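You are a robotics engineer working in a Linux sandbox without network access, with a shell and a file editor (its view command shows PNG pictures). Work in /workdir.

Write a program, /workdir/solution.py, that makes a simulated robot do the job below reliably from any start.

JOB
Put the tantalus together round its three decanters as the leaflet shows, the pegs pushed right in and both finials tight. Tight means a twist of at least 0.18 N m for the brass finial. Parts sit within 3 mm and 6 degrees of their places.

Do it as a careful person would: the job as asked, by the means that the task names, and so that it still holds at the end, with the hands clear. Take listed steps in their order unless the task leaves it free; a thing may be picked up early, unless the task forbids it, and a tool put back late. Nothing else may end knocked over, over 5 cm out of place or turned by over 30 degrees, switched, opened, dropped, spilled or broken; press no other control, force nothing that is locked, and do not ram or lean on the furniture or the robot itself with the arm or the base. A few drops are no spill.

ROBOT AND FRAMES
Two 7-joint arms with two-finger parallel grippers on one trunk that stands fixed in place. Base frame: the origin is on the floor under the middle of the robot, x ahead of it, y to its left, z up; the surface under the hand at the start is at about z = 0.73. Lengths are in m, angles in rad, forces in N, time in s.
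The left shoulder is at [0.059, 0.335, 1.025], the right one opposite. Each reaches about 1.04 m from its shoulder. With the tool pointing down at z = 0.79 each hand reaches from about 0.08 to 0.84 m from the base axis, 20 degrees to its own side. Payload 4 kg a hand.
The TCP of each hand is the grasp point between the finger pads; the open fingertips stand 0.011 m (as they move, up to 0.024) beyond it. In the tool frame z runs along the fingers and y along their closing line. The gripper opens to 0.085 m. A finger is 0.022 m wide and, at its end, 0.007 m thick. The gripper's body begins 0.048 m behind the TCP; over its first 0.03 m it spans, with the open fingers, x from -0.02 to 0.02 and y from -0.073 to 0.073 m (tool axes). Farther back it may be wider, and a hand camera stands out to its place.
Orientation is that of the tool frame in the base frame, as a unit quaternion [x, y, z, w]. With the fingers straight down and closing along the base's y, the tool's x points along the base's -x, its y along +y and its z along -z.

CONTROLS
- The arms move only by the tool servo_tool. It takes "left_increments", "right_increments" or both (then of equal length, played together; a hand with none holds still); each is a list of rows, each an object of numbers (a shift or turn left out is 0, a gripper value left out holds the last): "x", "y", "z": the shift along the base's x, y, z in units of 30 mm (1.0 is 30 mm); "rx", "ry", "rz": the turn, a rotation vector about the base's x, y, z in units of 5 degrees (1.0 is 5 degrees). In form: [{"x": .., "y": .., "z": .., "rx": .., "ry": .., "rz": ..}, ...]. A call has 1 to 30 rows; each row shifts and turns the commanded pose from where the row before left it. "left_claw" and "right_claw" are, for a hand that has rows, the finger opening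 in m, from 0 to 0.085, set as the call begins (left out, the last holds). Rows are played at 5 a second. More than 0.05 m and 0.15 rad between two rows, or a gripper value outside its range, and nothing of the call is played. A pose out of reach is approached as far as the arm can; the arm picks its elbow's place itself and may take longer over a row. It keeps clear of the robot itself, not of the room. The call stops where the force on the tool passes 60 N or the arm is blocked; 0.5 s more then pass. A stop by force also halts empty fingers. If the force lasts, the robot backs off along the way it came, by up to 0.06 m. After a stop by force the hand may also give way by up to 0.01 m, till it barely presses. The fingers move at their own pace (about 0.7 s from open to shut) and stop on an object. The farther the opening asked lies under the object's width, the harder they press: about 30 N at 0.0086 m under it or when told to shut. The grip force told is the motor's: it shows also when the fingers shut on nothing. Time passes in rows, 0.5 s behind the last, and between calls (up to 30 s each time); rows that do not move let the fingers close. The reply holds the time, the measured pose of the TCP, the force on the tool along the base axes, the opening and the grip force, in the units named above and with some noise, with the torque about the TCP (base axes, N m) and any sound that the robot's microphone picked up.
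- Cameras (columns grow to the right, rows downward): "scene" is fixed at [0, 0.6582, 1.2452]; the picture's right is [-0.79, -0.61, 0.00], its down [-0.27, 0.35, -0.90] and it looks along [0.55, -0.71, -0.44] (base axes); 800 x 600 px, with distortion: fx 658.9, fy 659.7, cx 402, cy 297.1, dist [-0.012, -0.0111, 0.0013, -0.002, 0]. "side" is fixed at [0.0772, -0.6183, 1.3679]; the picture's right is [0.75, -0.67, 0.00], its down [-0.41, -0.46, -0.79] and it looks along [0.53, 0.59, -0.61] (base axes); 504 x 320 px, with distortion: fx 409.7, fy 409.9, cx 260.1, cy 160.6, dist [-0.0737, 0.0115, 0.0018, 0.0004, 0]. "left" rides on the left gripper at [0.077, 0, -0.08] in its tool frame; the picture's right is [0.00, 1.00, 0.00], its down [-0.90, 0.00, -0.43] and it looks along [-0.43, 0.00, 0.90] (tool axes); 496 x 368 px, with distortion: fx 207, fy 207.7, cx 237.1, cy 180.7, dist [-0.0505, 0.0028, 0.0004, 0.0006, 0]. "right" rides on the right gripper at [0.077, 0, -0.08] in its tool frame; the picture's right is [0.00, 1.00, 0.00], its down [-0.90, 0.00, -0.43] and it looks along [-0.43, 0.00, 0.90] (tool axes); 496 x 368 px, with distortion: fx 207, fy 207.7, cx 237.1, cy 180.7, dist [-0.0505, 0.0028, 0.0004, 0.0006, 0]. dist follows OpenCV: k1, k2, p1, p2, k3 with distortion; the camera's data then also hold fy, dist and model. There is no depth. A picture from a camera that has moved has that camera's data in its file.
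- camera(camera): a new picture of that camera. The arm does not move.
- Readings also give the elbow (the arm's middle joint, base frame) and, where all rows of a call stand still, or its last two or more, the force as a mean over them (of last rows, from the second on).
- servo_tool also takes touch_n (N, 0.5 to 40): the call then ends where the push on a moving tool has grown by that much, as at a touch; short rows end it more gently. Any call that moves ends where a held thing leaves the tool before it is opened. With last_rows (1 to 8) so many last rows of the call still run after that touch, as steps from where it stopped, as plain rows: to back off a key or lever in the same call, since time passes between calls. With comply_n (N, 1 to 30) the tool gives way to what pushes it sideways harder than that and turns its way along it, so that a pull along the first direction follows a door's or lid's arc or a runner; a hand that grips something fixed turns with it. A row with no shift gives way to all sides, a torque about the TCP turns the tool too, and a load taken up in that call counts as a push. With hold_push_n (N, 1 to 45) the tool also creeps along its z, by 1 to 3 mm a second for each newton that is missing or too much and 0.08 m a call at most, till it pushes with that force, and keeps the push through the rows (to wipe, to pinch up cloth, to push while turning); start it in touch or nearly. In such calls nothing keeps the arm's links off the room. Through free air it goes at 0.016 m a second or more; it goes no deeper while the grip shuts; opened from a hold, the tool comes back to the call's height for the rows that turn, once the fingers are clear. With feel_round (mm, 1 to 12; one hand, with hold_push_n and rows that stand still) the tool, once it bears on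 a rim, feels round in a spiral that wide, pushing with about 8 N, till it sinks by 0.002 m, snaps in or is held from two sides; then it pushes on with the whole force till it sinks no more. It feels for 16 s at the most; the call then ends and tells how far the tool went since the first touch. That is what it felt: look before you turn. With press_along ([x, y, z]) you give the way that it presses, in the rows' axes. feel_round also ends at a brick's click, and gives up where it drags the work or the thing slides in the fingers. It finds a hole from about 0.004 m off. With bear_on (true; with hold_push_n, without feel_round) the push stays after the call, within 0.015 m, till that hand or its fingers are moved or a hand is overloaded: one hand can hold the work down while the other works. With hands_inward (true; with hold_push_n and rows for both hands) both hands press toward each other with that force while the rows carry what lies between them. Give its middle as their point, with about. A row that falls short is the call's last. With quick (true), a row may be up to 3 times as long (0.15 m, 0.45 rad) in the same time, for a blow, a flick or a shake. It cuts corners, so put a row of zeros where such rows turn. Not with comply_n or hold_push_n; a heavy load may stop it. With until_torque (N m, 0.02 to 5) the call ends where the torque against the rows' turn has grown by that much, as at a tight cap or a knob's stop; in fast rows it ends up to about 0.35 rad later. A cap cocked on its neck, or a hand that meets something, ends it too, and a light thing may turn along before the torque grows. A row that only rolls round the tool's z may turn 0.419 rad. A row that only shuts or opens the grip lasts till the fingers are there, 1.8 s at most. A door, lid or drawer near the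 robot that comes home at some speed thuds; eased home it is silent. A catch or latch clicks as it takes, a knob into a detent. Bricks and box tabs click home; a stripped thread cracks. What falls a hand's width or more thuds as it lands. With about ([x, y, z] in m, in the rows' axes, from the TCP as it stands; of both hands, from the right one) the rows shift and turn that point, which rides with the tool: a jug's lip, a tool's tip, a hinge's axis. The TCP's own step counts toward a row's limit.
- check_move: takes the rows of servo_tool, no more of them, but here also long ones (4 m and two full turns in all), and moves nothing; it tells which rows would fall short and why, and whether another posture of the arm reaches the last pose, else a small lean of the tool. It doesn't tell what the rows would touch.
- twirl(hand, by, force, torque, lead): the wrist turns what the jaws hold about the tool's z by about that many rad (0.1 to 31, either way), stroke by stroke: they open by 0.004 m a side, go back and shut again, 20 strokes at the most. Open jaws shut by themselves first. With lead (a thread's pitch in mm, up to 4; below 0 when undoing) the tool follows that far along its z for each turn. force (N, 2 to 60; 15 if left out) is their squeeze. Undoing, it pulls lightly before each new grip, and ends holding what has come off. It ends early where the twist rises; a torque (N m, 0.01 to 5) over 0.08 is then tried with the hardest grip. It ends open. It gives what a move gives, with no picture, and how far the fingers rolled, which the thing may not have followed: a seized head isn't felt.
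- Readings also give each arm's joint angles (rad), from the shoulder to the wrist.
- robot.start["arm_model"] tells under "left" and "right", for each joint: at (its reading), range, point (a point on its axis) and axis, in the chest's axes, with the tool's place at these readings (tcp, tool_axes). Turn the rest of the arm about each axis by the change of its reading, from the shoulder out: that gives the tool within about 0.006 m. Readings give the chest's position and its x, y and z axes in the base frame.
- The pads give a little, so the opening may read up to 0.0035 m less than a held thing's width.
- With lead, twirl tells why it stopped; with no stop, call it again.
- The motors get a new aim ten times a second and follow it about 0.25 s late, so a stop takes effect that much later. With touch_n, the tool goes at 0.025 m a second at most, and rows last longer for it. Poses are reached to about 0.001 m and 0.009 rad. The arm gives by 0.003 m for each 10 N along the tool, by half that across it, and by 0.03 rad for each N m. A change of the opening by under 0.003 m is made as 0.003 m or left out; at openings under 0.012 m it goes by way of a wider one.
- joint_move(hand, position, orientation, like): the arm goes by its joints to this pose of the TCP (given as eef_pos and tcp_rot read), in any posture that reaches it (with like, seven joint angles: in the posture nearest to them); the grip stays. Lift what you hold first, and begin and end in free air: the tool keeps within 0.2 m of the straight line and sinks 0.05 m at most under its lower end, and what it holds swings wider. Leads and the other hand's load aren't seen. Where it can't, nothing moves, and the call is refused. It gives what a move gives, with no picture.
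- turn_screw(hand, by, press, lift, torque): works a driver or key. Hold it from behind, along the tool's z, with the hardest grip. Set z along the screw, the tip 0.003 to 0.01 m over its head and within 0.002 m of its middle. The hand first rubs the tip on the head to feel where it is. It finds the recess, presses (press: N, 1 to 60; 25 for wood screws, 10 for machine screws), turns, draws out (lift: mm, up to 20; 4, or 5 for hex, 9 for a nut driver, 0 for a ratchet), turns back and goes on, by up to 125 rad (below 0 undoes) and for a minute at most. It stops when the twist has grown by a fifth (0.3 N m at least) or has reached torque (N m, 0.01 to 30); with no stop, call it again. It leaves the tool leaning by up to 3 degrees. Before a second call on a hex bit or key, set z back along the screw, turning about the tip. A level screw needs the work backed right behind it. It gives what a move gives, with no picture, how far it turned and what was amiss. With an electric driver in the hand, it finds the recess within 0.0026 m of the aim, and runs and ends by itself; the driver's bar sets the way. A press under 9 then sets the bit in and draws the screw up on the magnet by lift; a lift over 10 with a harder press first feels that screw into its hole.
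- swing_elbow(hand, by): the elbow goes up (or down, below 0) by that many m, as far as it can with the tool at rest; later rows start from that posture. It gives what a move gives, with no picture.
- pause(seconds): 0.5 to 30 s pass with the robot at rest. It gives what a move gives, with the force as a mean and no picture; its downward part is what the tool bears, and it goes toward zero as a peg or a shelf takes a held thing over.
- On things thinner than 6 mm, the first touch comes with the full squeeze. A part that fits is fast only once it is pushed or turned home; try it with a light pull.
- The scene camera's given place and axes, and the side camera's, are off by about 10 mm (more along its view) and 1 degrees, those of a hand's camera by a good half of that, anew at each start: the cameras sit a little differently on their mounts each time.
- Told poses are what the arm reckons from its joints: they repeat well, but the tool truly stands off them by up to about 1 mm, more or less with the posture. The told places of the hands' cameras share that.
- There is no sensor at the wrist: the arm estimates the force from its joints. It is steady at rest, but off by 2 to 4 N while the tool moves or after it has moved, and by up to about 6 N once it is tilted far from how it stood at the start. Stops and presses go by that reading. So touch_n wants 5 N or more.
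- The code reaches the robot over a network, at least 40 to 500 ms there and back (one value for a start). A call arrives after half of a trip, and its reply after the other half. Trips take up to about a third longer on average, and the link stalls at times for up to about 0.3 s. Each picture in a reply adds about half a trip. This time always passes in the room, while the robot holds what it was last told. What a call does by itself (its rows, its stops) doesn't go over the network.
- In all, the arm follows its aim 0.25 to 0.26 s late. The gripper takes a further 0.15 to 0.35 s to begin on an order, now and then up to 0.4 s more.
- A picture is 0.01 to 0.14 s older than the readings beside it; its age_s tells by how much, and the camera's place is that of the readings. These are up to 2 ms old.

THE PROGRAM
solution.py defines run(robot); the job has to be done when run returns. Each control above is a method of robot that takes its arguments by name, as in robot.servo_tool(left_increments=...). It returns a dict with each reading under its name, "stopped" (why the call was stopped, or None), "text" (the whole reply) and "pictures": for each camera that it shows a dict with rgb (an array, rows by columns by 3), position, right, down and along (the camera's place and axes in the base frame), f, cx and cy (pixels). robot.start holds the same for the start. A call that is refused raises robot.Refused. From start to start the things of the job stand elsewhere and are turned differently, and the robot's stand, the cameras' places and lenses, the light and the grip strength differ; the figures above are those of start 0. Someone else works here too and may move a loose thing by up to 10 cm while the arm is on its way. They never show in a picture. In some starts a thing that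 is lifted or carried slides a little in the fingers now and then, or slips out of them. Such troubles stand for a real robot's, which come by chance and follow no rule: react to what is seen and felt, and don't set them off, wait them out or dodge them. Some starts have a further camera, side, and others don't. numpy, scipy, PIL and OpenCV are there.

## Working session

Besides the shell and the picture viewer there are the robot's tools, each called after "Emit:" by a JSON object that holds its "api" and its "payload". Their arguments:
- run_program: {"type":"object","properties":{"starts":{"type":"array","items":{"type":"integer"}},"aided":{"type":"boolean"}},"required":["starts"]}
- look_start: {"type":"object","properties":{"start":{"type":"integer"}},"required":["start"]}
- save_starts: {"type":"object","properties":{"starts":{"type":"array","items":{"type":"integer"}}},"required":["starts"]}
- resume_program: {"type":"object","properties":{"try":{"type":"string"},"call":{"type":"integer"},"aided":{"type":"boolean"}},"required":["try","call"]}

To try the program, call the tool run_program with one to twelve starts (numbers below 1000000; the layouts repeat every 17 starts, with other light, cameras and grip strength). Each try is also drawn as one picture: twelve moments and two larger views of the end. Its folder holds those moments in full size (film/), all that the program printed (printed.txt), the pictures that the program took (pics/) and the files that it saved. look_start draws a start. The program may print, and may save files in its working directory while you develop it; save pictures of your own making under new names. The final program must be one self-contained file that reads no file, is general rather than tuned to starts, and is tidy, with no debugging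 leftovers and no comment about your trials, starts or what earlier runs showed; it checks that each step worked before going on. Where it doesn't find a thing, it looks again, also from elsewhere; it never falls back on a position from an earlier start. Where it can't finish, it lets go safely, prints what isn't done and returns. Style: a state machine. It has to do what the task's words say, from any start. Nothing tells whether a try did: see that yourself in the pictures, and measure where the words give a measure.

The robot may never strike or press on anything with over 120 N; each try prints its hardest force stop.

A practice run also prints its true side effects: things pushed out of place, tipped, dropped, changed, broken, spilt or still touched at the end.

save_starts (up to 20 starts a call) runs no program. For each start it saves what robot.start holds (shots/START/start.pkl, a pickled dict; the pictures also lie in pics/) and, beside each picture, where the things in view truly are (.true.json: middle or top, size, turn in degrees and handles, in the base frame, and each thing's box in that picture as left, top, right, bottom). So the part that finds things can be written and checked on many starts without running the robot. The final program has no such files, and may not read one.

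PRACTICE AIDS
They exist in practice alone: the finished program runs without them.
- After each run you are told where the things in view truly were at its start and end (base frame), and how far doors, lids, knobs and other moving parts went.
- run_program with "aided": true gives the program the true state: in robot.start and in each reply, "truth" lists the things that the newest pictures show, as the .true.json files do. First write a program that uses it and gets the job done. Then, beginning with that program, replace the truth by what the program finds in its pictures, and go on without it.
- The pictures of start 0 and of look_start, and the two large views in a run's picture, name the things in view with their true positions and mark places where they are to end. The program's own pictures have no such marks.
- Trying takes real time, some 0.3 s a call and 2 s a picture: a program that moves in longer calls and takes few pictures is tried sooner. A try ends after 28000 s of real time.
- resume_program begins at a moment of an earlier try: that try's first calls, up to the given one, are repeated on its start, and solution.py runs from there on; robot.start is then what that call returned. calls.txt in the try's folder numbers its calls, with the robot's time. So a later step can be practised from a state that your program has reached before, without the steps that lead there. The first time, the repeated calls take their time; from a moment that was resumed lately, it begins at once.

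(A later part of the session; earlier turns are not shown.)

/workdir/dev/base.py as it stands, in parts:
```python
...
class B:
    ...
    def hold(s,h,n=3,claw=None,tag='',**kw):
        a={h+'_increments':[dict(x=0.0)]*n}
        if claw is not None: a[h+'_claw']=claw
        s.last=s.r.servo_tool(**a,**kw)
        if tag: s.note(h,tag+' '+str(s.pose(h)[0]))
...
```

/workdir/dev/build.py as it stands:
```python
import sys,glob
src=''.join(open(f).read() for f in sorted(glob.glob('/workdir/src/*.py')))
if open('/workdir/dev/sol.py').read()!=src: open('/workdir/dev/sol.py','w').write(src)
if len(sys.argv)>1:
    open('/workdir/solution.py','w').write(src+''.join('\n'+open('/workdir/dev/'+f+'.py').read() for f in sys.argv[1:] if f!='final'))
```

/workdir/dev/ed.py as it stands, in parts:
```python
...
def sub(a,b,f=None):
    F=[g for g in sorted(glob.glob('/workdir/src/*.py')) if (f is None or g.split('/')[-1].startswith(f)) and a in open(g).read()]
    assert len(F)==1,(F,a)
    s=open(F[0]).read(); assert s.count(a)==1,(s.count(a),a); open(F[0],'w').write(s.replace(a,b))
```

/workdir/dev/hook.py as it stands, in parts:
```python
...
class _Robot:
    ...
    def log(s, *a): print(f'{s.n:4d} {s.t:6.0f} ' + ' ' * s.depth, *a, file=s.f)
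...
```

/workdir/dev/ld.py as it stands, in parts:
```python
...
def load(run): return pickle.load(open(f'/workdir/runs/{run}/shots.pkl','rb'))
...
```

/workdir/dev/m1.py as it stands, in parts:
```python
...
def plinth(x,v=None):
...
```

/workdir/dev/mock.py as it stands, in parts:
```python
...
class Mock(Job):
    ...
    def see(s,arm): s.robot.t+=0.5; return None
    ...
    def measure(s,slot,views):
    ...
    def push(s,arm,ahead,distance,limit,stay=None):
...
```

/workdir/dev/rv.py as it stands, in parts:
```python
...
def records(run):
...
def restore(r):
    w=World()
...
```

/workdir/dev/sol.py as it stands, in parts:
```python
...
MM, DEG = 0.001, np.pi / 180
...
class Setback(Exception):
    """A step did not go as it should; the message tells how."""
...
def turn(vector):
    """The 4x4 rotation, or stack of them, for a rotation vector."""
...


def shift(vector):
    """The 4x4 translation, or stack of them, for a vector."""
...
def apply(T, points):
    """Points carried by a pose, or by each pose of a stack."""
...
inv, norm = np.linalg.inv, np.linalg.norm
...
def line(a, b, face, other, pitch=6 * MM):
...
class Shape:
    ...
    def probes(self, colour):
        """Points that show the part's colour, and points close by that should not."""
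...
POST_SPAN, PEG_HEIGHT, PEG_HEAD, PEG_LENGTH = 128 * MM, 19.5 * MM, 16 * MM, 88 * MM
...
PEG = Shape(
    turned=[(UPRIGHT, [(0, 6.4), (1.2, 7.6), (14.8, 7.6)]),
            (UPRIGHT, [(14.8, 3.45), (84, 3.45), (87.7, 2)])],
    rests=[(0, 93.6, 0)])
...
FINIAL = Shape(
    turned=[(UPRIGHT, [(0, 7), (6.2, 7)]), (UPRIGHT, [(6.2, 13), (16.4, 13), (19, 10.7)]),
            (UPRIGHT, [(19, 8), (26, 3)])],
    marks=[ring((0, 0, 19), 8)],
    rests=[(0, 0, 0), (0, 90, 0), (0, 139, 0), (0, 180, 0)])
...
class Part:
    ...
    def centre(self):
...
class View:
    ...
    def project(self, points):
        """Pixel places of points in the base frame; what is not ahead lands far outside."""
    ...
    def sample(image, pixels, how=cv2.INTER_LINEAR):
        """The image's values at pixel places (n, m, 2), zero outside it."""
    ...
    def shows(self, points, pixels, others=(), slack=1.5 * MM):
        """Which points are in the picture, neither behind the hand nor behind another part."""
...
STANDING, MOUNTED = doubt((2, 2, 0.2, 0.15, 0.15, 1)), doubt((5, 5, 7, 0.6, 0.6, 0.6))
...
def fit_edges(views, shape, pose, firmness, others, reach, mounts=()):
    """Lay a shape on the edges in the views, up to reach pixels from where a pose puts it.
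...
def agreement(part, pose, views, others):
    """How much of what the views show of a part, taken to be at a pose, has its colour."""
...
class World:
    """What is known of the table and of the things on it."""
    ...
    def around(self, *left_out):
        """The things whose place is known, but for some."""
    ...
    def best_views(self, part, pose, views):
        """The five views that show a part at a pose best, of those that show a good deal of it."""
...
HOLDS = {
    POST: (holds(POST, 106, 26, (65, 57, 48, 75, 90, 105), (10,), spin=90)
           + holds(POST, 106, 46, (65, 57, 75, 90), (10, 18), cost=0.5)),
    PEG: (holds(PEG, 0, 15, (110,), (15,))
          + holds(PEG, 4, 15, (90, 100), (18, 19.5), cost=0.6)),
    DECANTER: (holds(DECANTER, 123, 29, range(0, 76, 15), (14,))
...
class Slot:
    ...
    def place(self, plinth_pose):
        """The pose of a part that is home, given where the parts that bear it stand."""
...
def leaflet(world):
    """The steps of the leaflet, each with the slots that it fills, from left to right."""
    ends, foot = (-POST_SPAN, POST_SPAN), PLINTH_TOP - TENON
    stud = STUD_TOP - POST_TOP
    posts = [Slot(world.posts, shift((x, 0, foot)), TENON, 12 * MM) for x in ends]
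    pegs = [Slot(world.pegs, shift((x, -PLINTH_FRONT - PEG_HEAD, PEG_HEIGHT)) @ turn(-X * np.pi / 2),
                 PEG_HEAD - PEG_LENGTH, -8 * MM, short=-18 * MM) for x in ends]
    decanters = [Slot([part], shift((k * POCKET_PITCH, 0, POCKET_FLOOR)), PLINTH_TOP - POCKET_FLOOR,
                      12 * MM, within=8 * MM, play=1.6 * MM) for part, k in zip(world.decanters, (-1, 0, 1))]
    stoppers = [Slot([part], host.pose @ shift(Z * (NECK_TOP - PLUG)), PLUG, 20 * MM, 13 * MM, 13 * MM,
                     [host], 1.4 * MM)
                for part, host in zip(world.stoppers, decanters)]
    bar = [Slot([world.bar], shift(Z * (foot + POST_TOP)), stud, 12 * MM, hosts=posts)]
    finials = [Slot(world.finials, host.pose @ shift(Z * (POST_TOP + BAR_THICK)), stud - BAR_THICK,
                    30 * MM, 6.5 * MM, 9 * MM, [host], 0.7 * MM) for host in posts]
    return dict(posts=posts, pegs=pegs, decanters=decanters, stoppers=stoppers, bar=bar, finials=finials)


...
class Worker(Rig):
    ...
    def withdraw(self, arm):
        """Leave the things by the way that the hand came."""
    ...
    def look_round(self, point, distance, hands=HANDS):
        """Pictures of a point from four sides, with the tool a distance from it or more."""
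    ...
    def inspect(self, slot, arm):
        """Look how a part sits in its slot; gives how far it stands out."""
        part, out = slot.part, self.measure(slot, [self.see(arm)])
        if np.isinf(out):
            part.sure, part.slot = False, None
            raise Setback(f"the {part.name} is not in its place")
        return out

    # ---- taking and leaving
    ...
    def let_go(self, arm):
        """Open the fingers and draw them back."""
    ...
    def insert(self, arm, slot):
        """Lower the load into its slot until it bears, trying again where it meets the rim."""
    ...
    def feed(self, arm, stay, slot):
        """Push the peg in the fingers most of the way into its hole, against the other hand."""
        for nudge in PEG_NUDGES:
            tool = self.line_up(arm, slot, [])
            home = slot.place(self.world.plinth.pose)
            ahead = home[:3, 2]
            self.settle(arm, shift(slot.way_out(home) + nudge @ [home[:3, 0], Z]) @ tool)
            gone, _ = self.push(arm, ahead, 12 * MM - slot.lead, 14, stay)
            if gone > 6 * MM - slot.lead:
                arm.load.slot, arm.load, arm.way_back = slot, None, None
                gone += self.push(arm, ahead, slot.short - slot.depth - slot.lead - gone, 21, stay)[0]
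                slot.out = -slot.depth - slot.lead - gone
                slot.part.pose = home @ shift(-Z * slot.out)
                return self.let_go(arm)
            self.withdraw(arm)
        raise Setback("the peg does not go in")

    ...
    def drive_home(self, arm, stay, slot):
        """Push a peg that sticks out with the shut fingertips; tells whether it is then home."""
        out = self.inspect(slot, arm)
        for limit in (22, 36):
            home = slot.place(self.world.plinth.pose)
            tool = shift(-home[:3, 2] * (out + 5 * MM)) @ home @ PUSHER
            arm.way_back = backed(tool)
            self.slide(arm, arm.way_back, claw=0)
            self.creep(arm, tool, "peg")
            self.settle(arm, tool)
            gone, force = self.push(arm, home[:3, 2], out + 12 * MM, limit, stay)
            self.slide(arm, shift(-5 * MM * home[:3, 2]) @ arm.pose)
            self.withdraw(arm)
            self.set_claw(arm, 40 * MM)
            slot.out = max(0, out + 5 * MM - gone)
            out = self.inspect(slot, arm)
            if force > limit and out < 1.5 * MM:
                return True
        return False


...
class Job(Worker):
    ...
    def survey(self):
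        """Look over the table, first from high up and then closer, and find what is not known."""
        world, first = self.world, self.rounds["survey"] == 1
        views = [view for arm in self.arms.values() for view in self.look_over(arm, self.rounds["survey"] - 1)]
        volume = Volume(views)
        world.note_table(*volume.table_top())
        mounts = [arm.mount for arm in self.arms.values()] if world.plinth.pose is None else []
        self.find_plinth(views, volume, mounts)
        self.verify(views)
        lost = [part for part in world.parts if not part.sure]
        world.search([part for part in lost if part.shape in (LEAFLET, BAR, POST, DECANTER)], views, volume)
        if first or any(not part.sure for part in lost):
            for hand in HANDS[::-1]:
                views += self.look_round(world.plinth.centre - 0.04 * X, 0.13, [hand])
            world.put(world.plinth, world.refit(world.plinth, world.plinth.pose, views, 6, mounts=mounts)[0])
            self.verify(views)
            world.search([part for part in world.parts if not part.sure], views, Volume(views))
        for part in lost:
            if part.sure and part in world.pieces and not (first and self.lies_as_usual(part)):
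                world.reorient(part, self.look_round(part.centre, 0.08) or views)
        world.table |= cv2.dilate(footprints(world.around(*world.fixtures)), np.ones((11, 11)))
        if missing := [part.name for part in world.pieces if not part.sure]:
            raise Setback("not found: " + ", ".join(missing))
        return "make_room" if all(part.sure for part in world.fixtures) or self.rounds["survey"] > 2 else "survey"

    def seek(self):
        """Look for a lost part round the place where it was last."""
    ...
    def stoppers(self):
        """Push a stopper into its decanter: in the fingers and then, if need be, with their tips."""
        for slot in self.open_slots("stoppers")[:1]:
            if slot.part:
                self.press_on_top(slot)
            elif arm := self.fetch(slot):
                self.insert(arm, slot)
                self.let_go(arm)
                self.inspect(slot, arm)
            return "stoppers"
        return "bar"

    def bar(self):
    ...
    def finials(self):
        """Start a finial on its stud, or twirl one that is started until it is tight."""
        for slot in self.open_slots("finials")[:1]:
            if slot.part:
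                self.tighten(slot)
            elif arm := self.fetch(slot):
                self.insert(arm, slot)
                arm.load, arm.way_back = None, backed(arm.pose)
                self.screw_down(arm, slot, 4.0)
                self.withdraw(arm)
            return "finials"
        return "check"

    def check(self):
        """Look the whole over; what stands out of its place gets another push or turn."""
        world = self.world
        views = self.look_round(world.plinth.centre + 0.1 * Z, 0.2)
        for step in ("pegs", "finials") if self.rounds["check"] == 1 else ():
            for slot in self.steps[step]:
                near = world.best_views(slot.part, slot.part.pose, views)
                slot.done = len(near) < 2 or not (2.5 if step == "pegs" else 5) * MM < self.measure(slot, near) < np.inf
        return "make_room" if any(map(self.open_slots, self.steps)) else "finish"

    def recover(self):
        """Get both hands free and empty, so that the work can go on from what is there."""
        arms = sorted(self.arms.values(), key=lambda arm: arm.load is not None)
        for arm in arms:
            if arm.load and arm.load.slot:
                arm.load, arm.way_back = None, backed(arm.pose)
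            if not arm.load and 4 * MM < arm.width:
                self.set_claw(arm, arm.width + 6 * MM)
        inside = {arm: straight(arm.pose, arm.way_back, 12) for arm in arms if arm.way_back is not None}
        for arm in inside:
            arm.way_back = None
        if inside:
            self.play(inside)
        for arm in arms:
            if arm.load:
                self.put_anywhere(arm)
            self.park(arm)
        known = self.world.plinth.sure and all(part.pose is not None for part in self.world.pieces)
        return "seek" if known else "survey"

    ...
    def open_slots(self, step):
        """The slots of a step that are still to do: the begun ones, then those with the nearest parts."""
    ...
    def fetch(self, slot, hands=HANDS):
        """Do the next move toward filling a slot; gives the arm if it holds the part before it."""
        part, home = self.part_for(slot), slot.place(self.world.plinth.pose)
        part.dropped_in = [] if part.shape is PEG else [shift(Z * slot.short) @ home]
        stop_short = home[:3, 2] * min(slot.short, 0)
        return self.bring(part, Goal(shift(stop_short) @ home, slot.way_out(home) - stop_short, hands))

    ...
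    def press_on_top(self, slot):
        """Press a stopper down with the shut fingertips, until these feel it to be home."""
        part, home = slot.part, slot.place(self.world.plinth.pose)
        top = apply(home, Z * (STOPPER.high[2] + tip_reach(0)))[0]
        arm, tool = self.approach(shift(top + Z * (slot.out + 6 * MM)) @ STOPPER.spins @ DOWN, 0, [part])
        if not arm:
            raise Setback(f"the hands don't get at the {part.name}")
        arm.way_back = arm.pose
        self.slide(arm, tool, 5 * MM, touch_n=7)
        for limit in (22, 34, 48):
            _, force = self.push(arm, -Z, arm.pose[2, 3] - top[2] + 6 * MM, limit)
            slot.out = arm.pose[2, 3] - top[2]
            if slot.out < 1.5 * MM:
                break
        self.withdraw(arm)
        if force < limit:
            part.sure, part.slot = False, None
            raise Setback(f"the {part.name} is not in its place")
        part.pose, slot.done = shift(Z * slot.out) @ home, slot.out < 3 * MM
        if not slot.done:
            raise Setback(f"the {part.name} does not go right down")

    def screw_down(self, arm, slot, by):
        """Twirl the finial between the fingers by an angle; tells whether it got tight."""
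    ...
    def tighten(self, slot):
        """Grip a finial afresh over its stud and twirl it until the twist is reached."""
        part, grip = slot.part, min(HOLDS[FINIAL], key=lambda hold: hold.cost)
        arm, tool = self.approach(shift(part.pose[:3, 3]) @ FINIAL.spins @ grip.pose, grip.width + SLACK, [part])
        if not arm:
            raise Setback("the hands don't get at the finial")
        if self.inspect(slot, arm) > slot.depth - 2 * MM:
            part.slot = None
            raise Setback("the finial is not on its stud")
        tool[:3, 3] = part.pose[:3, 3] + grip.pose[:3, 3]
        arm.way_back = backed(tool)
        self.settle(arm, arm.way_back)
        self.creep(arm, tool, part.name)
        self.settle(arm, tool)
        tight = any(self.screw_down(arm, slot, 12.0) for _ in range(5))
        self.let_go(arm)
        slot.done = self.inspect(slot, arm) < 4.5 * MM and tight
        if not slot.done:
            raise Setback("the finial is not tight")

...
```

```bash
cd /workdir && cat dev/hook.py dev/rv.py dev/ins.py dev/mockall.sh dev/ed.py && grep -n "STUD_TOP\|^POST_TOP\|BAR_THICK =" src/a_geometry.py | head -5 && sed -n '/^class Part/,$p' src/a_geometry.py
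```

```text
import pickle, time, traceback, os, resource
np.set_printoptions(suppress=True, precision=1, linewidth=250, legacy='1.25')
_MD = np.repeat((MM, DEG), 3)
_NAMES = {'plinth': 'tantalus plinth', 'post': 'end post', 'bar': 'locking bar', 'peg': 'brass peg', 'finial': 'brass finial', 'leaflet': 'tantalus leaflet'}
class _Robot:
    def __init__(s, robot):
        s.r = robot; s.start = robot.start; s.Refused = robot.Refused; s.n = 0; s.t = robot.start.get('time', 0); s.truth = []; s.last = None
        s.f = open('log.txt', 'w', buffering=1); s.depth = 0
    def log(s, *a): print(f'{s.n:4d} {s.t:6.0f} ' + ' ' * s.depth, *a, file=s.f)
    def __getattr__(s, name):
        def call(**k):
            s.n += 1
            if name == 'swing_elbow': before = (s.last or s.start)[k['hand'] + '_joint angles']
            try: r = getattr(s.r, name)(**k)
            except s.Refused as e: s.log('REFUSED', name, e); raise
            if 'time' in r: s.t = r['time']
            if name == 'camera': s.truth = r.get('truth') or []
            elif name == 'check_move':
                for key in r:
                    if 'fall short' in key: s.log('  short:', key, str(r[key])[:230])
            else:
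                s.last = r
                if r.get('stopped') and 'as much as' not in r['stopped']: s.log('STOPPED', r['stopped'][:150])
                for key in r:
                    if 'sound' in key or 'hear' in key: s.log('SOUND', r[key])
                if name == 'swing_elbow': s.log('SWING', k['hand'], np.round(before, 2).tolist(), '->', np.round(r[k['hand'] + '_joint angles'], 2).tolist(), 'elbow', np.round(r[k['hand'] + '_elbow'], 3).tolist(), r.get('stopped'))
                if name == 'joint_move': s.log('JOINT_MOVE', r[k['hand'] + '_joint angles'])
                if name == 'twirl': s.log('twirl', k['by'], r.get('fingers rolled'), r.get('strokes'), 'z', r[k['hand'] + '_eef_pos'], 'M', r[k['hand'] + '_moment'], 'F', r[k['hand'] + '_force'], 'w', r[k['hand'] + '_width'])
            return r
        return call
def _err(R, part, pose):
    c = apply(pose, part.shape.middle * (1, 1, 29 / 27.75) if part.shape is BAR else part.shape.middle)[0]
    L = [t for t in R.truth if t['name'] == _NAMES.get(part.name, part.name)]
    if not L: return ''
    t = min(L, key=lambda t: norm(c - t['centre']))
    return f"err {(c - t['centre']) / MM} tilt {np.arccos(np.clip(pose[2, 2], -1, 1)) / DEG:.0f}/{t.get('tilt', 0)}" + (f" yaw {np.arctan2(pose[1, 0], pose[0, 0]) / DEG:.1f}/{t['yaw']}" if not part.shape.round and pose[2, 2] > 0.9 else '')
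def _st(arm): return str((arm.state / _MD).round().astype(int))
def _traced(name, show=lambda *a, **k: '', after=None):
    f = getattr(Job, name)
    def g(self, *a, **k):
        R = self.robot; R.log(name.upper() if name in _STATES else name, show(self, *a, **k)); R.depth += 1
        try:
            r = f(self, *a, **k)
            if after: R.log('->', after(self, r, *a, **k))
            return r
        except Setback as e:
            if name in _STATES: R.log('SETBACK', e)
            raise
        finally: R.depth -= 1
    setattr(Job, name, g)
_STATES = 'survey seek make_room posts move_plinth pegs decanters stoppers bar finials check recover give_up finish'.split()
for _n in _STATES: _traced(_n, lambda s: f'cpu {time.process_time():.0f}', (lambda s, r: '\n' + '\n'.join(f'      {p.name} {p.sure} ' + (f'{p.centre / MM} ' + _err(s.robot.everything(), p, p.pose) if p.pose is not None else '') for p in s.world.parts)) if _n == 'survey' else None)
_traced('take', lambda s, arm, part, leg: f"{part.name} {arm.hand} {(to_states(arm.hand, leg.take) / _MD).round()} -> {(to_states(arm.hand, leg.leave) / _MD).round()} {'stop' if leg.stop is not None else ''}", lambda s, r, arm, *a: f'w {arm.width / MM:.1f} F {arm.force}')
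_traced('put_down'); _traced('put_anywhere'); _traced('insert'); _traced('feed'); _traced('back_up', after=lambda s, r, stay, *a: f'{_st(stay)} F {stay.force}'); _traced('drive_home'); _traced('tighten'); _traced('press_on_top'); _traced('line_up')
_traced('measure', after=lambda s, r, *a: f'out {r / MM:.1f}')
_traced('lower', lambda s, arm, goal: f'F {arm.force}', lambda s, r, arm, goal: f'{between(goal, arm.pose) / _MD} F {arm.force}')
_traced('push', lambda s, arm, ahead, distance, limit, stay=None: f'{distance / MM:.1f} lim {limit}', lambda s, r, *a: f'gone {r[0] / MM:.1f} {r[1]:.0f}')
_traced('look_round', after=lambda s, r, *a: f'{len(r)} views')
_play = Job.play
def _logged_play(self, paths, claw=None, still=2, **o):
    start = {arm: arm.pose for arm in paths}
    r = _play(self, paths, claw, still, **o)
    if still == 3 and any(paths.values()): self.robot.log('   ', ' | '.join(f'{arm.hand[0]} {between(start[arm], arm.pose)[:3] / MM} F {arm.force}' for arm in paths))
    return r
Job.play = _logged_play
_follow = Job.follow
def _logged_follow(self, arm, path, claw=None):
    t = self.robot.t; _follow(self, arm, path, claw)
    tw = wound(posture(arm.hand, arm.pose)[3], arm.twist)
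    self.robot.log(f'go {arm.hand[0]} {_st(arm)} n{len(path)} {self.robot.t - t:.0f}s twist {arm.twist / DEG:.0f}/{tw / DEG:.0f} bend {posture(arm.hand, arm.pose)[2]:.2f} q {self.robot.last[arm.hand + "_joint angles"]}' + (f' OFF {(arm.state - path[-1]) / _MD}' if stride(arm.state - path[-1]) > 4 * MM else ''))
Job.follow = _logged_follow
_look = Job.look
def _logged_look(self, arm):
    v = _look(self, arm); R = self.robot; v.meta = (R.n, arm.hand, v.told, v.tool, arm.width); v.truth = R.truth
    for t in R.truth:
        R.all = [u for u in R.all if u['name'] != t['name'] or norm(np.subtract(u['centre'], t['centre'])) > 0.01] + [t]
    return v
Job.look = _logged_look
def _everything(R):
    class E: truth = R.all
    return E
_Robot.everything = _everything; _Robot.all = []
def _record(kind, part, prior, pose, quality, views, world, extra=None):
    J = _JOB[0]
    pickle.dump(dict(n=J.robot.n, kind=kind, part=world.parts.index(part), prior=prior, pose=pose, quality=quality, views=[v.meta for v in views], mounts={h: a.mount.copy() for h, a in J.arms.items()}, lights=dict(J.lights), world=[(p.pose, p.sure) for p in world.parts], extra=extra, truth=views[-1].truth if views else None), _FITS); _FITS.flush()
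_follow_up = World.follow_up
def _logged_follow_up(self, part, views, near=LEVEL, far=LEVEL):
    pose, q = _follow_up(self, part, views, near, far); R = _JOB[0].robot
    held = [a for a in _JOB[0].arms.values() if a.load is part]
    _record('follow', part, part.pose, pose, q, views, self, (near, far))
    R.log(f"fit {part.name}{' held' if held else ''} q {q:.2f} x{len(views)} d {between(part.pose @ shift(part.shape.middle), pose @ shift(part.shape.middle)) / _MD}", _err(R, part, pose))
    return pose, q
World.follow_up = _logged_follow_up
_follow_load = World.follow_load
def _logged_follow_load(self, part, view, taken_at):
    pose = _follow_load(self, part, view, taken_at); R = _JOB[0].robot
    _record('load', part, part.pose, pose, 1, [view], self, taken_at)
    R.log(f"fit {part.name} held q 1.00 x1 d {between(part.pose @ shift(part.shape.middle), pose @ shift(part.shape.middle)) / _MD}", _err(R, part, pose))
    return pose
World.follow_load = _logged_follow_load
_find_upright = World.find_upright
def _logged_find_upright(self, part, prior, views):
    old = part.pose; _find_upright(self, part, prior, views); R = _JOB[0].robot; pose = part.pose
    _record('upright', part, prior, pose, float(pose is not old), views, self, (None, None))
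    R.log(f"host {part.name} {'ok' if pose is not old else 'UNSEEN'} x{len(views)} d {between(prior, pose) / _MD}", _err(R, part, pose))
World.find_upright = _logged_find_upright
_JOB = []
def run(robot):
    global _FITS
    _FITS = open('fits.pkl', 'wb')
    job = Job(_Robot(robot)); _JOB.append(job)
    try: job.run()
    except Exception:
        job.robot.log(traceback.format_exc()); print(traceback.format_exc()[-600:])
    print(f'time {job.robot.t:.0f} calls {job.robot.n} cpu {time.process_time():.0f} mem {resource.getrusage(0).ru_maxrss // 1024}')
from util import *
def records(run):
    d=glob.glob(f'/workdir/runs/{run}')[0]; R=[]
    with open(d+'/fits.pkl','rb') as f:
        while True:
            try: r=pickle.load(f); r['dir']=d; R.append(r)
            except EOFError: return R
@functools.cache
def picfiles(d):
    calls=[int(l.split()[0]) for l in open(d+'/calls.txt') if l.split()[-1]=='camera']
    F=sorted((f for f in glob.glob(d+'/pics/*.png') if not os.path.basename(f).startswith('000')),key=lambda f:int(os.path.basename(f).split('_')[0]))
    return dict(zip(calls,F))
def view(r,meta):
    n,hand,told,tool,width=meta
    f=picfiles(r['dir'])[n]; p=json.load(open(f[:-4]+'.json')); p['rgb']=cv2.imread(f)[...,::-1]
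    v=View(p,r['mounts'][hand],tool,width); v.told=told; v.sort_colours(r['lights'][hand]); v.n=n; return v
def restore(r):
    w=World()
    for p,(pose,sure) in zip(w.parts,r['world']): p.pose,p.sure=pose,sure
    return w,w.parts[r['part']],[view(r,m) for m in r['views']]
def shot(r,sc=3,half=70,names=None,full=False,k=-1,gam=0.6):
    w,p,V=restore(r); p.pose=r['pose']; v=V[k]; im=canvas(v,sc,gam)
    for q in [p]+[q for q in w.around(p) if names and any(n in q.name for n in names)]:
        t=Trace(v,q.shape,q.pose,w.around(q),3)
        if len(t.local):
            o,wt=t.match(1.0); ok=(wt>0.2)&(abs(o)<0.9); dots(im,t.pixels[ok],sc,(0,255,0)); dots(im,t.pixels[~ok],sc,(255,0,255))
    im=im if full else crop(im,v,p.centre,half,sc).copy()
    cv2.putText(im,f"{r['n']} {p.name} {r['quality'] or 0:.2f}",(4,14),0,0.5,(255,255,255)); return im
def find(R,n,name=''):
    W=World(); return [r for r in R if r['n']==n and name in W.parts[r['part']].name][0]
def tile(ims,cols):
    ims=list(ims); ims+=[0*ims[0]]*(-len(ims)%cols); cv2.imwrite('/workdir/view/a.png',np.vstack([np.hstack(ims[i:i+cols]) for i in range(0,len(ims),cols)]))
def survey_views(R,r,a,b):
    cit={}
    for q in R:
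        for (n,hand,told,tool,width) in q['views']: cit[hand]=inv(tool)@told
    V=[]
    for n,f in picfiles(r['dir']).items():
        if a<=n<=b:
            hand='left' if 'left' in f else 'right'; told=camera_pose(json.load(open(f[:-4]+'.json')))
            V.append(view(r,(n,hand,told,told@inv(cit.get(hand,list(cit.values())[0])),0.085)))
    return V
if __name__=='__main__':
    R=records(sys.argv[1]); half=int(sys.argv[2]); ims=[]
    for a in sys.argv[3:]:
        n,name,*more=a.split(':'); ims.append(shot(find(R,int(n),name),sc=2 if half==0 else max(1,round(200/half)),half=half,names=more,full=half==0))
    tile(ims,min(len(ims),2 if half==0 else 4))
import re,glob,sys
def sq(s): return re.sub(r'\s+',' ',s).replace('[ ','[').replace(' ]',']')
for f in sorted(sum((glob.glob(f'/workdir/runs/{a}/log.txt') for a in sys.argv[2:]),[])):
    L=open(f).read().split('\n'); part=None
    for i,l in enumerate(L):
        if ' take ' in l: part=l.split('take ')[1].split(' [')[0]; tk=sq(l.split('-> ')[1])
        if l.strip().endswith('insert'):
            j=i+1; rows=[]; held=host=''
            while j<len(L) and 'cpu' not in L[j]:
                if ' held q' in L[j] and 'err' in L[j]: held=sq(re.search(r'q \S+',L[j])[0]+L[j].split('err')[1])
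                elif ('fit plinth' in L[j] or 'host ' in L[j]) and 'err' in L[j]: host=sq(L[j].split('err')[1].split('tilt')[0])
                if ' lower F' in L[j] and '->' in L[j+1]: rows.append(f"   held {held} | host {host}| {sq(L[j+1].split('->')[1]).split(' F')[0]}")
                j+=1
            if len(rows)>=int(sys.argv[1]): print(f.split('/')[-2],l.split()[0],part,tk); print('\n'.join(rows[:3]+rows[3:][-1:]))
cd /workdir/dev; (OMP_NUM_THREADS=1 python3 mock.py 0 1 2 3 4 5 6 7 8 > /tmp/m1.txt 2>&1 & OMP_NUM_THREADS=1 python3 mock.py 9 10 11 12 13 14 15 16 > /tmp/m2.txt 2>&1; wait; cat /tmp/m1.txt /tmp/m2.txt | grep -v together | cut -c1-260 | head -50)
import glob
def sub(a,b,f=None):
    F=[g for g in sorted(glob.glob('/workdir/src/*.py')) if (f is None or g.split('/')[-1].startswith(f)) and a in open(g).read()]
    assert len(F)==1,(F,a)
    s=open(F[0]).read(); assert s.count(a)==1,(s.count(a),a); open(F[0],'w').write(s.replace(a,b))
260:TENON, POST_TOP, STUD_TOP, BAR_THICK = 27 * MM, 186 * MM, 211 * MM, 13.5 * MM
class Part:
    """A thing on the table: its pose is in the base frame, None as long as it is not found.

    dropped_in lists the poses that it takes if it falls into the slot that it is bound for.
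    """

    def __init__(self, name, shape, colour=None, pose=None):
        self.name, self.shape, self.colour, self.pose = name, shape, colour, pose
        self.sure, self.slot = False, None
        self.tried, self.snags, self.dropped_in = Counter(), 0, []

    @property
    def centre(self):
        return apply(self.pose, self.shape.middle)[0]


def tip_reach(width):
    """How far the fingertips stand beyond the TCP: they swing forward as the jaws shut."""
    return min(np.sqrt(0.05715 ** 2 - (width / 2 - 0.0049) ** 2) - 0.032, 0.0243)


@functools.lru_cache(64)
def hand_spheres(width):
    """The hand at an opening as spheres (x, y, z, radius) in the tool frame."""
    w, tip = width / MM / 2, tip_reach(width) / MM
    elbow = -63 - 24 * width / 0.085
    finger = [(x, w + 3.6, tip - s, 3.8) for x in (-7.2, 0, 7.2) for s in (3.8, 11, 19, 27, 34)]
    finger += [(x, w + y, tip - s, r) for x in (-6, 6)
               for y, s, r in ((7.5, 24, 5), (10, 33, 7), (15, 42, 8), (24, 51, 9))]
    for at in (0.25, 0.5, 0.75, 1):
        finger += [(x, (w + 25) * (1 - at) + 60 * at, (tip - 51) * (1 - at) + elbow * at, 12)
                   for x in (-5, 5)]
    for at in (0.05, 0.35, 0.65):
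        finger += [(x, (w + 8) * (1 - at) + 13 * at, (tip - 45) * (1 - at) - 77 * at, 7)
                   for x in (-13, 13)]
    side = finger + [(14, 13, -57, 8), (-14, 13, -57, 8), (0, 18, -69, 21), (0, 42, -82, 21),
                     (82, 9, -95, 19), (-41, 9, -94, 17), (-41, 9, -108, 17), (58, 28, -149, 20)]
    body = [(0, 0, -z, 42) for z in (118, 145, 175, 205)] + [(0, 0, -z, 52) for z in (255, 310)]
    body += [(52, 0, -112, 12), (60, 0, -149, 20)]
    return np.array(side + [(x, -y, z, r) for x, y, z, r in side] + body) * MM
```

```bash
cd /workdir/dev && cat > /tmp/e1.py <<'EOF'
from ed import sub
# inspect / review
sub('''        part, out = slot.part, self.measure(slot, [self.see(arm)])
        if np.isinf(out):
            part.sure, part.slot = False, None
            raise Setback(f"the {part.name} is not in its place")
        return out
''','''        if np.isinf(self.measure(slot, [self.see(arm)])):
            raise Setback(f"the {slot.part.name} is not seen in its place")
        return slot.out
''')
sub('''        return "make_room" if all(part.sure for part in world.fixtures) or self.rounds["survey"] > 2 else "survey"

''','''        return "review" if all(part.sure for part in world.fixtures) or self.rounds["survey"] > 2 else "survey"

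    def review(self):
        """Look from all sides at what was being fitted; if it is not in its slot, it is lost."""
        for slot in [slot for step in self.steps for slot in self.open_slots(step) if slot.part]:
            part = slot.part
            if self.measure(slot, self.look_round(part.centre, 0.1 + part.shape.half[2])) > abs(slot.depth):
                part.sure, part.slot = False, None
        return "seek"

''')
sub('''        return "seek" if known else "survey"''','''        return "review" if known else "survey"''')
sub('''            if arm := self.fetch(slot):
                self.insert(arm, slot)
                part, slot.out = arm.load, 0
                self.let_go(arm)
                slot.done = self.inspect(slot, arm) < 4 * MM
                if not slot.done:
''','''            if not slot.part and (arm := self.fetch(slot)):
                self.insert(arm, slot)
                slot.out = 0
                self.let_go(arm)
                self.inspect(slot, arm)
            if part := slot.part:
                slot.done = slot.out < 4 * MM
                if not slot.done:
''')
sub('''        if force < limit:
            part.sure, part.slot = False, None
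            raise Setback(f"the {part.name} is not in its place")
''','''        if force < limit:
            raise Setback(f"the {part.name} is not felt in its place")
''')
# finials
sub('''                self.screw_down(arm, slot, 4.0)
                self.withdraw(arm)
''','''                self.screw_down(arm, slot, 4.0)
                self.withdraw(arm)
                self.inspect(slot, arm)
''')
sub('''        part, grip = slot.part, min(HOLDS[FINIAL], key=lambda hold: hold.cost)
        arm, tool''','''        part, grip = slot.part, min(HOLDS[FINIAL], key=lambda hold: hold.cost)
        if slot.out > slot.depth - 2 * MM:
            part.slot = None
            raise Setback("the finial is not on its stud")
        arm, tool''')
sub('''        if self.inspect(slot, arm) > slot.depth - 2 * MM:
            part.slot = None
            raise Setback("the finial is not on its stud")
''','')
sub('''        slot.done = self.inspect(slot, arm) < 4.5 * MM and tight
''','''        slot.done = (tight and slot.out < 2.5 * MM) or (self.inspect(slot, arm) < 4.5 * MM and tight)
''')
sub('''        """Look the whole over; what stands out of its place gets another push or turn."""
        world = self.world
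        views = self.look_round(world.plinth.centre + 0.1 * Z, 0.2)
        for step in ("pegs", "finials") if self.rounds["check"] == 1 else ():
            for slot in self.steps[step]:
                near = world.best_views(slot.part, slot.part.pose, views)
                slot.done = len(near) < 2 or not (2.5 if step == "pegs" else 5) * MM < self.measure(slot, near) < np.inf
        return "make_room" if any(map(self.open_slots, self.steps)) else "finish"
''','''        """Look the whole over; a peg that has worked its way out gets another push."""
        world = self.world
        if self.rounds["check"] == 1:
            views = self.look_round(world.plinth.centre + 0.1 * Z, 0.2)
            for slot in self.steps["pegs"]:
                near = world.best_views(slot.part, slot.part.pose, views)
                slot.done = len(near) < 2 or not 2.5 * MM < self.measure(slot, near) < np.inf
        return "make_room" if any(map(self.open_slots, self.steps)) else "finish"
''')
# pegs
sub('''                slot.part.pose = home @ shift(-Z * slot.out)
                return self.let_go(arm)
''','''                slot.part.pose = home @ shift(-Z * slot.out)
                self.let_go(arm)
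                return self.inspect(slot, arm)
''')
sub('''        out = self.inspect(slot, arm)
        for limit in (22, 36):
            home = slot.place(self.world.plinth.pose)
''','''        for limit in (22, 36):
            home, out = slot.place(self.world.plinth.pose), slot.out
''')
sub('''            out = self.inspect(slot, arm)
            if force > limit and out < 1.5 * MM:
                return True
''','''            if (out < 1.5 * MM or self.inspect(slot, arm) < 1.5 * MM) and force > limit:
                return True
''')
# adoption
sub('''        part.dropped_in = [] if part.shape is PEG else [shift(Z * slot.short) @ home]
''','''        local = inv(home) @ part.pose
        out = local[2, 3] * np.sign(slot.depth)
        if slot.short and norm(local[:2, 3]) < 4 * MM and local[2, 2] > 0.99 and out < slot.within:
            part.slot, slot.out = slot, out
            return None
        part.dropped_in = [] if part.shape is PEG else [shift(Z * slot.short) @ home]
''')
sub('''        """Do the next move toward filling a slot; gives the arm if it holds the part before it."""
''','''        """Do the next move toward filling a slot; gives the arm if it holds the part before it.

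        A tight-fitting part that is found in the slot already is not pulled out again.
        """
''')
sub('''PEG_HEAD - PEG_LENGTH, -8 * MM, short=-18 * MM) for x in ends]''','''PEG_HEAD - PEG_LENGTH, -8 * MM, -18 * MM, 60 * MM) for x in ends]''')
EOF
python3 /tmp/e1.py 2>&1 | tail -3; PYTHONPATH=/workdir/dev python3 /tmp/e1.py; sed -i "s/_STATES = 'survey seek/_STATES = 'survey review seek/" hook.py; cd .. && python3 dev/build.py && grep -n "fit finial\|SETBACK" runs/022_start23/log.txt | cut -c1-170 | head -30; cat dev/mock.py | head -120
```

```text
  File "/tmp/e1.py", line 1, in <module>
    from ed import sub
ModuleNotFoundError: No module named 'ed'
57: 118    192   SETBACK not found: peg, peg
214: 394    620   SETBACK the green stopper is not where it was
664:1034   1637    fit finial q 0.95 x1 d [1.6 0.5 0.  0.  0.  0. ] err [-0.4  1.   0. ] tilt 0/0
665:1040   1646    fit finial q 0.79 x2 d [-0.   0.1  0.   0.   0.   0. ] err [-0.4  1.   0. ] tilt 0/0
669:1049   1663    fit finial held q 1.00 x1 d [0. 0. 0. 0. 0. 0.] err [-0.9  0.2 -0.9] tilt 0/0
672:1059   1678    fit finial q 0.92 x1 d [-1.  -0.6  0.   0.   0.   0. ] err [-1.7 -0.1  0. ] tilt 0/0
678:1066   1690    fit finial q 0.87 x1 d [1.6 0.9 0.  0.  0.  0. ] err [-0.2  0.8  0. ] tilt 0/0
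679:1072   1698    fit finial q 0.63 x2 d [-0.  0.  0.  0.  0.  0.] err [-0.2  0.9  0. ] tilt 0/0
685:1082   1713     fit finial held q 1.00 x1 d [-0.1  0.2  0.2  0.1  0.  -0. ] err [-0.6  0.8 -0.3] tilt 0/0
687:1087   1718     fit finial held q 1.00 x1 d [ 0.   0.1  0.3  0.1 -0.  -0. ] err [-0.4  1.   0.7] tilt 0/0
691:1097   1732    fit finial held q 1.00 x1 d [-0.1 -0.   0.1  0.1 -0.   0. ] err [-0.8  1.   0.1] tilt 0/0
698:1102   1757     fit finial q 0.74 x1 d [-0.   0.3  0.1  0.   0.  -0. ] err [-0.7  0.4  0.6] tilt 0/0
706:1117   1949     fit finial q 0.69 x1 d [-0.9 -0.4  1.1 -0.  -0.1  0. ] err [-0.  -0.3  1.3] tilt 0/0
712:1123   1957    fit finial q 0.75 x1 d [ 0.7  1.5  0.   0.   0.  -0. ] err [-0.3  1.1  0. ] tilt 0/0
713:1129   1965    fit finial q 0.70 x2 d [-0.1 -0.5  0.   0.   0.   0. ] err [-0.4  0.5  0. ] tilt 0/0
718:1138   1979     fit finial held q 1.00 x1 d [ 0.3  0.2 -0.  -0.  -0.   0. ] err [0.3 0.4 0.2] tilt 0/0
720:1140   1980     fit finial held q 1.00 x1 d [ 0.1  0.   0.1 -0.  -0.   0. ] err [-0.2  0.1  0. ] tilt 0/0
724:1146   1989    fit finial held q 1.00 x1 d [0. 0. 0. 0. 0. 0.] err [-0.7 -0.2 -0. ] tilt 0/0
734:1157   2026     fit finial q 0.39 x1 d [ 0.8  0.9  0.8 -0.1  0.1 -0. ] err [-1.8  0.2  1.2] tilt 0/0
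742:1172   2214     fit finial q 0.07 x1 d [ 1.4  0.3 -0.8 -0.1 -0.1  0. ] err [-1.3  0.1  0. ] tilt 0/0
744:1172   2214   SETBACK the finial is not in its place
775:1211   2281    fit finial q 0.61 x1 d [ 0.1  0.8 -0.  -1.4  1.4 -1.7] err [-0.6  0.6 -0.7] tilt 139/0
776:1216   2286    fit finial q 0.67 x1 d [ 0.6 -0.3 -0.   2.8 -2.7  3.4] err [ 0.   0.4 -0.7] tilt 139/0
777:1218   2288    fit finial q 0.70 x1 d [ 0.1 -0.2  0.   2.9 -2.1  3.2] err [ 0.1  0.2 -0.7] tilt 139/0
778:1224   2298    fit finial q 0.51 x2 d [-0.4  0.3 -0.   0.4 -0.3  0.4] err [-0.2  0.5 -0.7] tilt 139/0
780:1230   2306   SETBACK the finial slipped out of the fingers
809:1268   2375    fit finial q 0.61 x1 d [11.6  8.3 -0.   1.7  1.2 -1.8] err [9.4 8.2 4.2] tilt 139/0
810:1268   2375   SETBACK the finial is not where it was
892:1384   2570    fit finial q 0.35 x1 d [ 1.1 26.  -0.   0.5 -2.5  2.2] err [ 0.4 25.5  2.9] tilt 139/0
893:1384   2570   SETBACK the finial is not where it was
from t15 import *
import traceback
class Refused(Exception): pass
class Fake:
    Refused=Refused
    def __init__(s,n):
        s.start=pickle.load(open(f'/workdir/shots/{n}/start.pkl','rb')); s.t=0; s.calls=0
        s.pose={h:toolof(s.start,h) for h in HANDS}; s.w={h:0.085 for h in HANDS}
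        s.tw={h:np.pi-OUTWARD[h]*s.start[h+'_joint angles'][6] for h in HANDS}; s.want=None; s.worst=1; s.f={h:np.zeros(3) for h in HANDS}
    def reply(s,stopped=None):
        r={'stopped':stopped,'time':s.t}
        for h in HANDS:
            r[h+'_eef_pos']=s.pose[h][:3,3]; r[h+'_tcp_rot']=Rotation.from_matrix(s.pose[h][:3,:3]).as_quat(); r[h+'_width']=s.w[h]
            r[h+'_joint angles']=[1,1,0,1,1,1]+[(np.pi-s.tw[h])*OUTWARD[h]]; r[h+'_force']=s.f[h]
        return r
    def servo_tool(s,**k):
        s.calls+=1; n=0
        for h in HANDS:
            rows=k.get(h+'_increments',[]); assert len(rows)<=30
            if h+'_increments' in k: assert rows
            t=0
            for row in rows:
                m=np.array([row.get(a,0) for a in ('x','y','z','rx','ry','rz')])*ROW_UNITS
                if norm(m[:3])>0.05 or norm(m[3:])>0.15: raise Refused(f'row {m}')
                s.pose[h]=moved(s.pose[h],m); s.tw[h]=wound(posture(h,s.pose[h])[3],s.tw[h])
                t+=max(0.2,norm(m[:3])/0.025 if 'touch_n' in k else 0)
                s.worst=min(s.worst,leeway(h,to_states(h,s.pose[h],s.tw[h])))
            n=max(n,t)
            if h+'_claw' in k: s.w[h]=k[h+'_claw'] or s.want or 0
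        s.t+=n+0.8
        return s.reply()
    def swing_elbow(s,**k): return s.reply()
    def check_move(s,**k):
        for v in k.values(): assert len(v)<=30
        s.t+=0.3; return {}
    def twirl(s,hand,by,**k): s.t+=by*5; s.w[hand]=0.038; return {'fingers rolled':by,**s.reply('the twist at the wrist rose to the torque asked for' if by>5 else None)}
class Mock(Job):
    def __init__(s,n,verbose):
        s.n=n; super().__init__(Fake(n)); s.world=world(n); s.steps=leaflet(s.world); s.v=verbose; s.legs=[]; s.world.follow_up=lambda part,*a:(part.pose,1)
    def survey(s):
        for p in s.world.parts: p.sure=True
        return 'make_room'
    def see(s,arm): s.robot.t+=0.5; return None
    def spot(s,part,views,within=0): pass
    def seek(s): return s.survey()
    def track(s,arm,view): pass
    def locate(s,slot,views): return slot.place(s.world.plinth.pose)
    def measure(s,slot,views):
        if slot.part.shape is FINIAL and getattr(s,'tight',0): slot.out=0
        slot.part.pose=s.locate(slot,views)@shift(Z*np.sign(slot.depth)*slot.out)
        return slot.out
    def tighten(s,slot): s.tight=1; super().tighten(slot); s.tight=0
    def check(s):
        s.look_round(s.world.plinth.centre+0.1*Z,0.2); return 'finish'
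    def lower(s,arm,goal): s.slide(arm,goal,4*MM,touch_n=7); return True
    def push(s,arm,ahead,distance,limit,stay=None):
        d=distance-(7*MM if limit>25 or limit==20 else 6*MM if limit==22 else 0)
        s.slide(arm,shift(ahead*d)@arm.pose); s.robot.t+=d/0.002; return d,limit+1 if limit>21 else 10
    def take(s,arm,part,leg):
        s.robot.want=leg.width
        s.legs.append(f"{part.name.split()[-1][:3]}{arm.hand[0].upper()}{'*' if leg.stop is not None else ''}")
        if s.v: print('  take',part.name,arm.hand,(to_states(arm.hand,leg.take)/MD).round(),'->',(to_states(arm.hand,leg.leave)/MD).round(),'stop' if leg.stop is not None else '',round(s.robot.t),round(time.time()-T0))
        try: super().take(arm,part,leg)
        finally: s.robot.want=None
    def move_plinth(s):
        s.robot.want=None; return super().move_plinth()
if __name__=='__main__':
    ns=[int(a) for a in sys.argv[1:] if a!='v']
    for n in ns:
        T0=time.time(); m=Mock(n,'v' in sys.argv)
        try: m.run()
        except Exception: print(traceback.format_exc(limit=-1)[-200:])
        print(f'== {n}: sim {m.robot.t:.0f} s, calls {m.robot.calls}, cpu {time.time()-T0:.0f}, leeway {m.robot.worst:.2f}',' '.join(m.legs),dict(m.setbacks),flush=True)
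```

```bash
cd /workdir/dev && cat > t50.py <<'EOF'
from rv import *
rows=[]
for d in sorted(glob.glob('/workdir/runs/02[12]_*')):
    R=records(os.path.basename(d)); W=World()
    for r in R:
        if r['kind']=='follow' and W.parts[r['part']].colour=='brass' and not ('start23' in d and r['n']>1200):
            w,p,V=restore(r)
            _,share=fit_edges(V,p.shape,r['pose'],STANDING,w.around(p),3)
            rows.append((d[-10:],r['n'],p.name,round(r['pose'][2,3],2),round(r['quality'],2),round(share,2),round(agreement(p,r['pose'],V,w.around(p)),2)))
rows.sort(key=lambda r:r[4])
print(len(rows)); [print(*r) for r in rows[:25]]
EOF
time python3 t50.py; python3 rv.py 022_start23 50 1102:finial 1117:finial 1157:finial 1172:finial
```

```text
432
22_start23 1172 finial 0.94 0.07 0.84 0.0
021_start5 1008 finial 0.94 0.24 0.85 0.06
021_start4 1055 finial 0.94 0.27 0.85 0.08
22_start18 957 finial 0.73 0.3 0.46 0.34
021_start2 922 finial 0.95 0.35 0.69 0.22
021_start9 992 finial 0.94 0.35 0.76 0.15
22_start25 1114 peg 0.75 0.35 0.84 0.11
021_start4 1038 finial 0.98 0.37 0.7 0.21
021_start2 936 finial 0.94 0.38 0.69 0.28
021_start4 429 peg 0.75 0.38 0.52 0.38
021_start5 945 finial 0.95 0.39 0.89 0.13
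021_start5 999 finial 0.98 0.39 0.81 0.16
22_start23 1157 finial 0.94 0.39 0.82 0.18
21_start15 444 peg 0.75 0.4 0.54 0.43
021_start2 924 finial 0.98 0.4 0.73 0.2
021_start4 1033 finial 0.98 0.4 0.74 0.2
021_start5 959 finial 0.94 0.4 0.89 0.14
21_start15 1029 finial 0.98 0.41 0.65 0.23
021_start2 1021 finial 0.94 0.41 0.58 0.34
021_start5 1020 finial 0.94 0.41 0.82 0.17
21_start15 1032 finial 0.98 0.42 0.62 0.29
21_start15 416 peg 0.75 0.43 0.62 0.49
021_start2 909 finial 0.98 0.43 0.77 0.2
22_start18 1062 peg 0.75 0.43 0.72 0.25
021_start4 1093 peg 0.75 0.44 0.84 0.21
real	0m23.746s
user	0m21.968s
sys	0m1.540s
```

View /workdir/view/a.png

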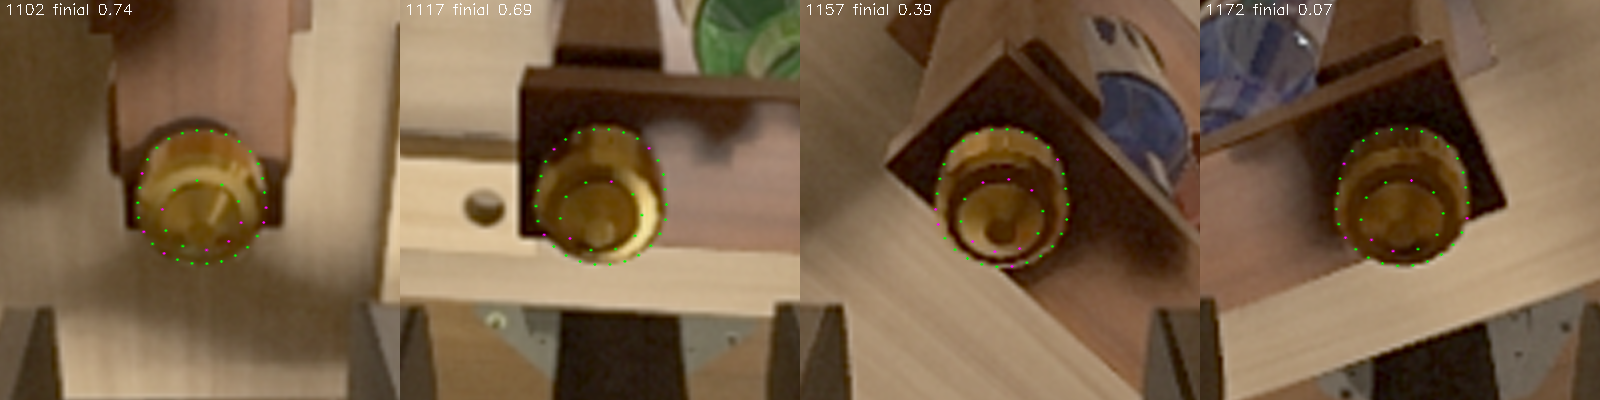

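```bash
cd /workdir/dev && cat > t51.py <<'EOF'
from rv import *
rng=np.random.default_rng(0); POS=[];NEG=[]
for k,d in enumerate(sorted(glob.glob('/workdir/runs/02[12]_*'))):
    R=records(os.path.basename(d)); W=World()
    for r in R:
        if r['kind']=='follow' and W.parts[r['part']].colour=='brass' and not ('start23' in d and r['n']>1200):
            w,p,V=restore(r); v=V[-1]; p.pose=r['pose']
            L=cv2.GaussianBlur(v.light/r['lights'][r['views'][-1][1]],(0,0),0.7)
            P=apply(p.pose,p.shape.probes('brass')[0]); px=v.project(P); s=v.shows(P,px,w.around(p))
            a=v.sample(L,px[None],cv2.INTER_NEAREST)[0][s]; POS.append(np.c_[a,np.full(len(a),k)][rng.permutation(len(a))[:60]])
            m=v.open.copy()
            for q in w.pegs+w.finials+[w.bar]:
                if q.pose is not None:
                    px=v.project(apply(q.pose,q.shape.skin))
                    if abs(px).max()<3000:
                        h=cv2.convexHull(px.astype(np.int32)); cv2.fillConvexPoly(m,h,0); cv2.polylines(m,[h],True,0,7)
            c=v.project(p.centre[None])[0]; yy,xx=np.nonzero(m); near=np.hypot(xx-c[0],yy-c[1])<110
            a=L[yy[near],xx[near]]; NEG.append(np.c_[a,np.full(len(a),k)][rng.permutation(len(a))[:300]])
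POS,NEG=np.vstack(POS),np.vstack(NEG); np.savez('brass.npz',POS=POS,NEG=NEG)
EOF
python3 t51.py; cat > t52.py <<'EOF'
import numpy as np,cv2
D=np.load('brass.npz'); ims=[]
for eps in (0.012,0.002):
  row=[]
  for lo,hi in ((-4.2,-3.6),(-3.6,-3.1),(-3.1,-2.5),(-2.5,-1.5),(-1.5,1)):
    im=np.zeros((400,320,3),np.uint8)
    for x in range(-1,3): cv2.line(im,(int((x+1)*80),0),(int((x+1)*80),400),(50,50,50))
    for y in range(-4,1): cv2.line(im,(0,int((0.5-y)*90)),(320,int((0.5-y)*90)),(50,50,50))
    for name,col in (('NEG',(255,160,60)),('POS',(0,220,255))):
        A=D[name][:,:3]; lv=np.log(A+0.012).mean(1); r,g,b=np.log(A[(lv>lo)&(lv<=hi)][::(3 if name=='NEG' else 1)]+eps).T
        x=((r-g+1)*80).astype(int).clip(0,319); y=((0.5-(b-g))*90).astype(int).clip(0,399); im[y,x]=col
    cv2.putText(im,f'eps {eps} level {lo}..{hi}',(4,390),0,0.5,(255,255,255)); row.append(im)
  ims.append(np.hstack(row))
cv2.imwrite('/workdir/view/a.png',np.vstack(ims))
EOF
python3 t52.py
```

```text
(no output)
```

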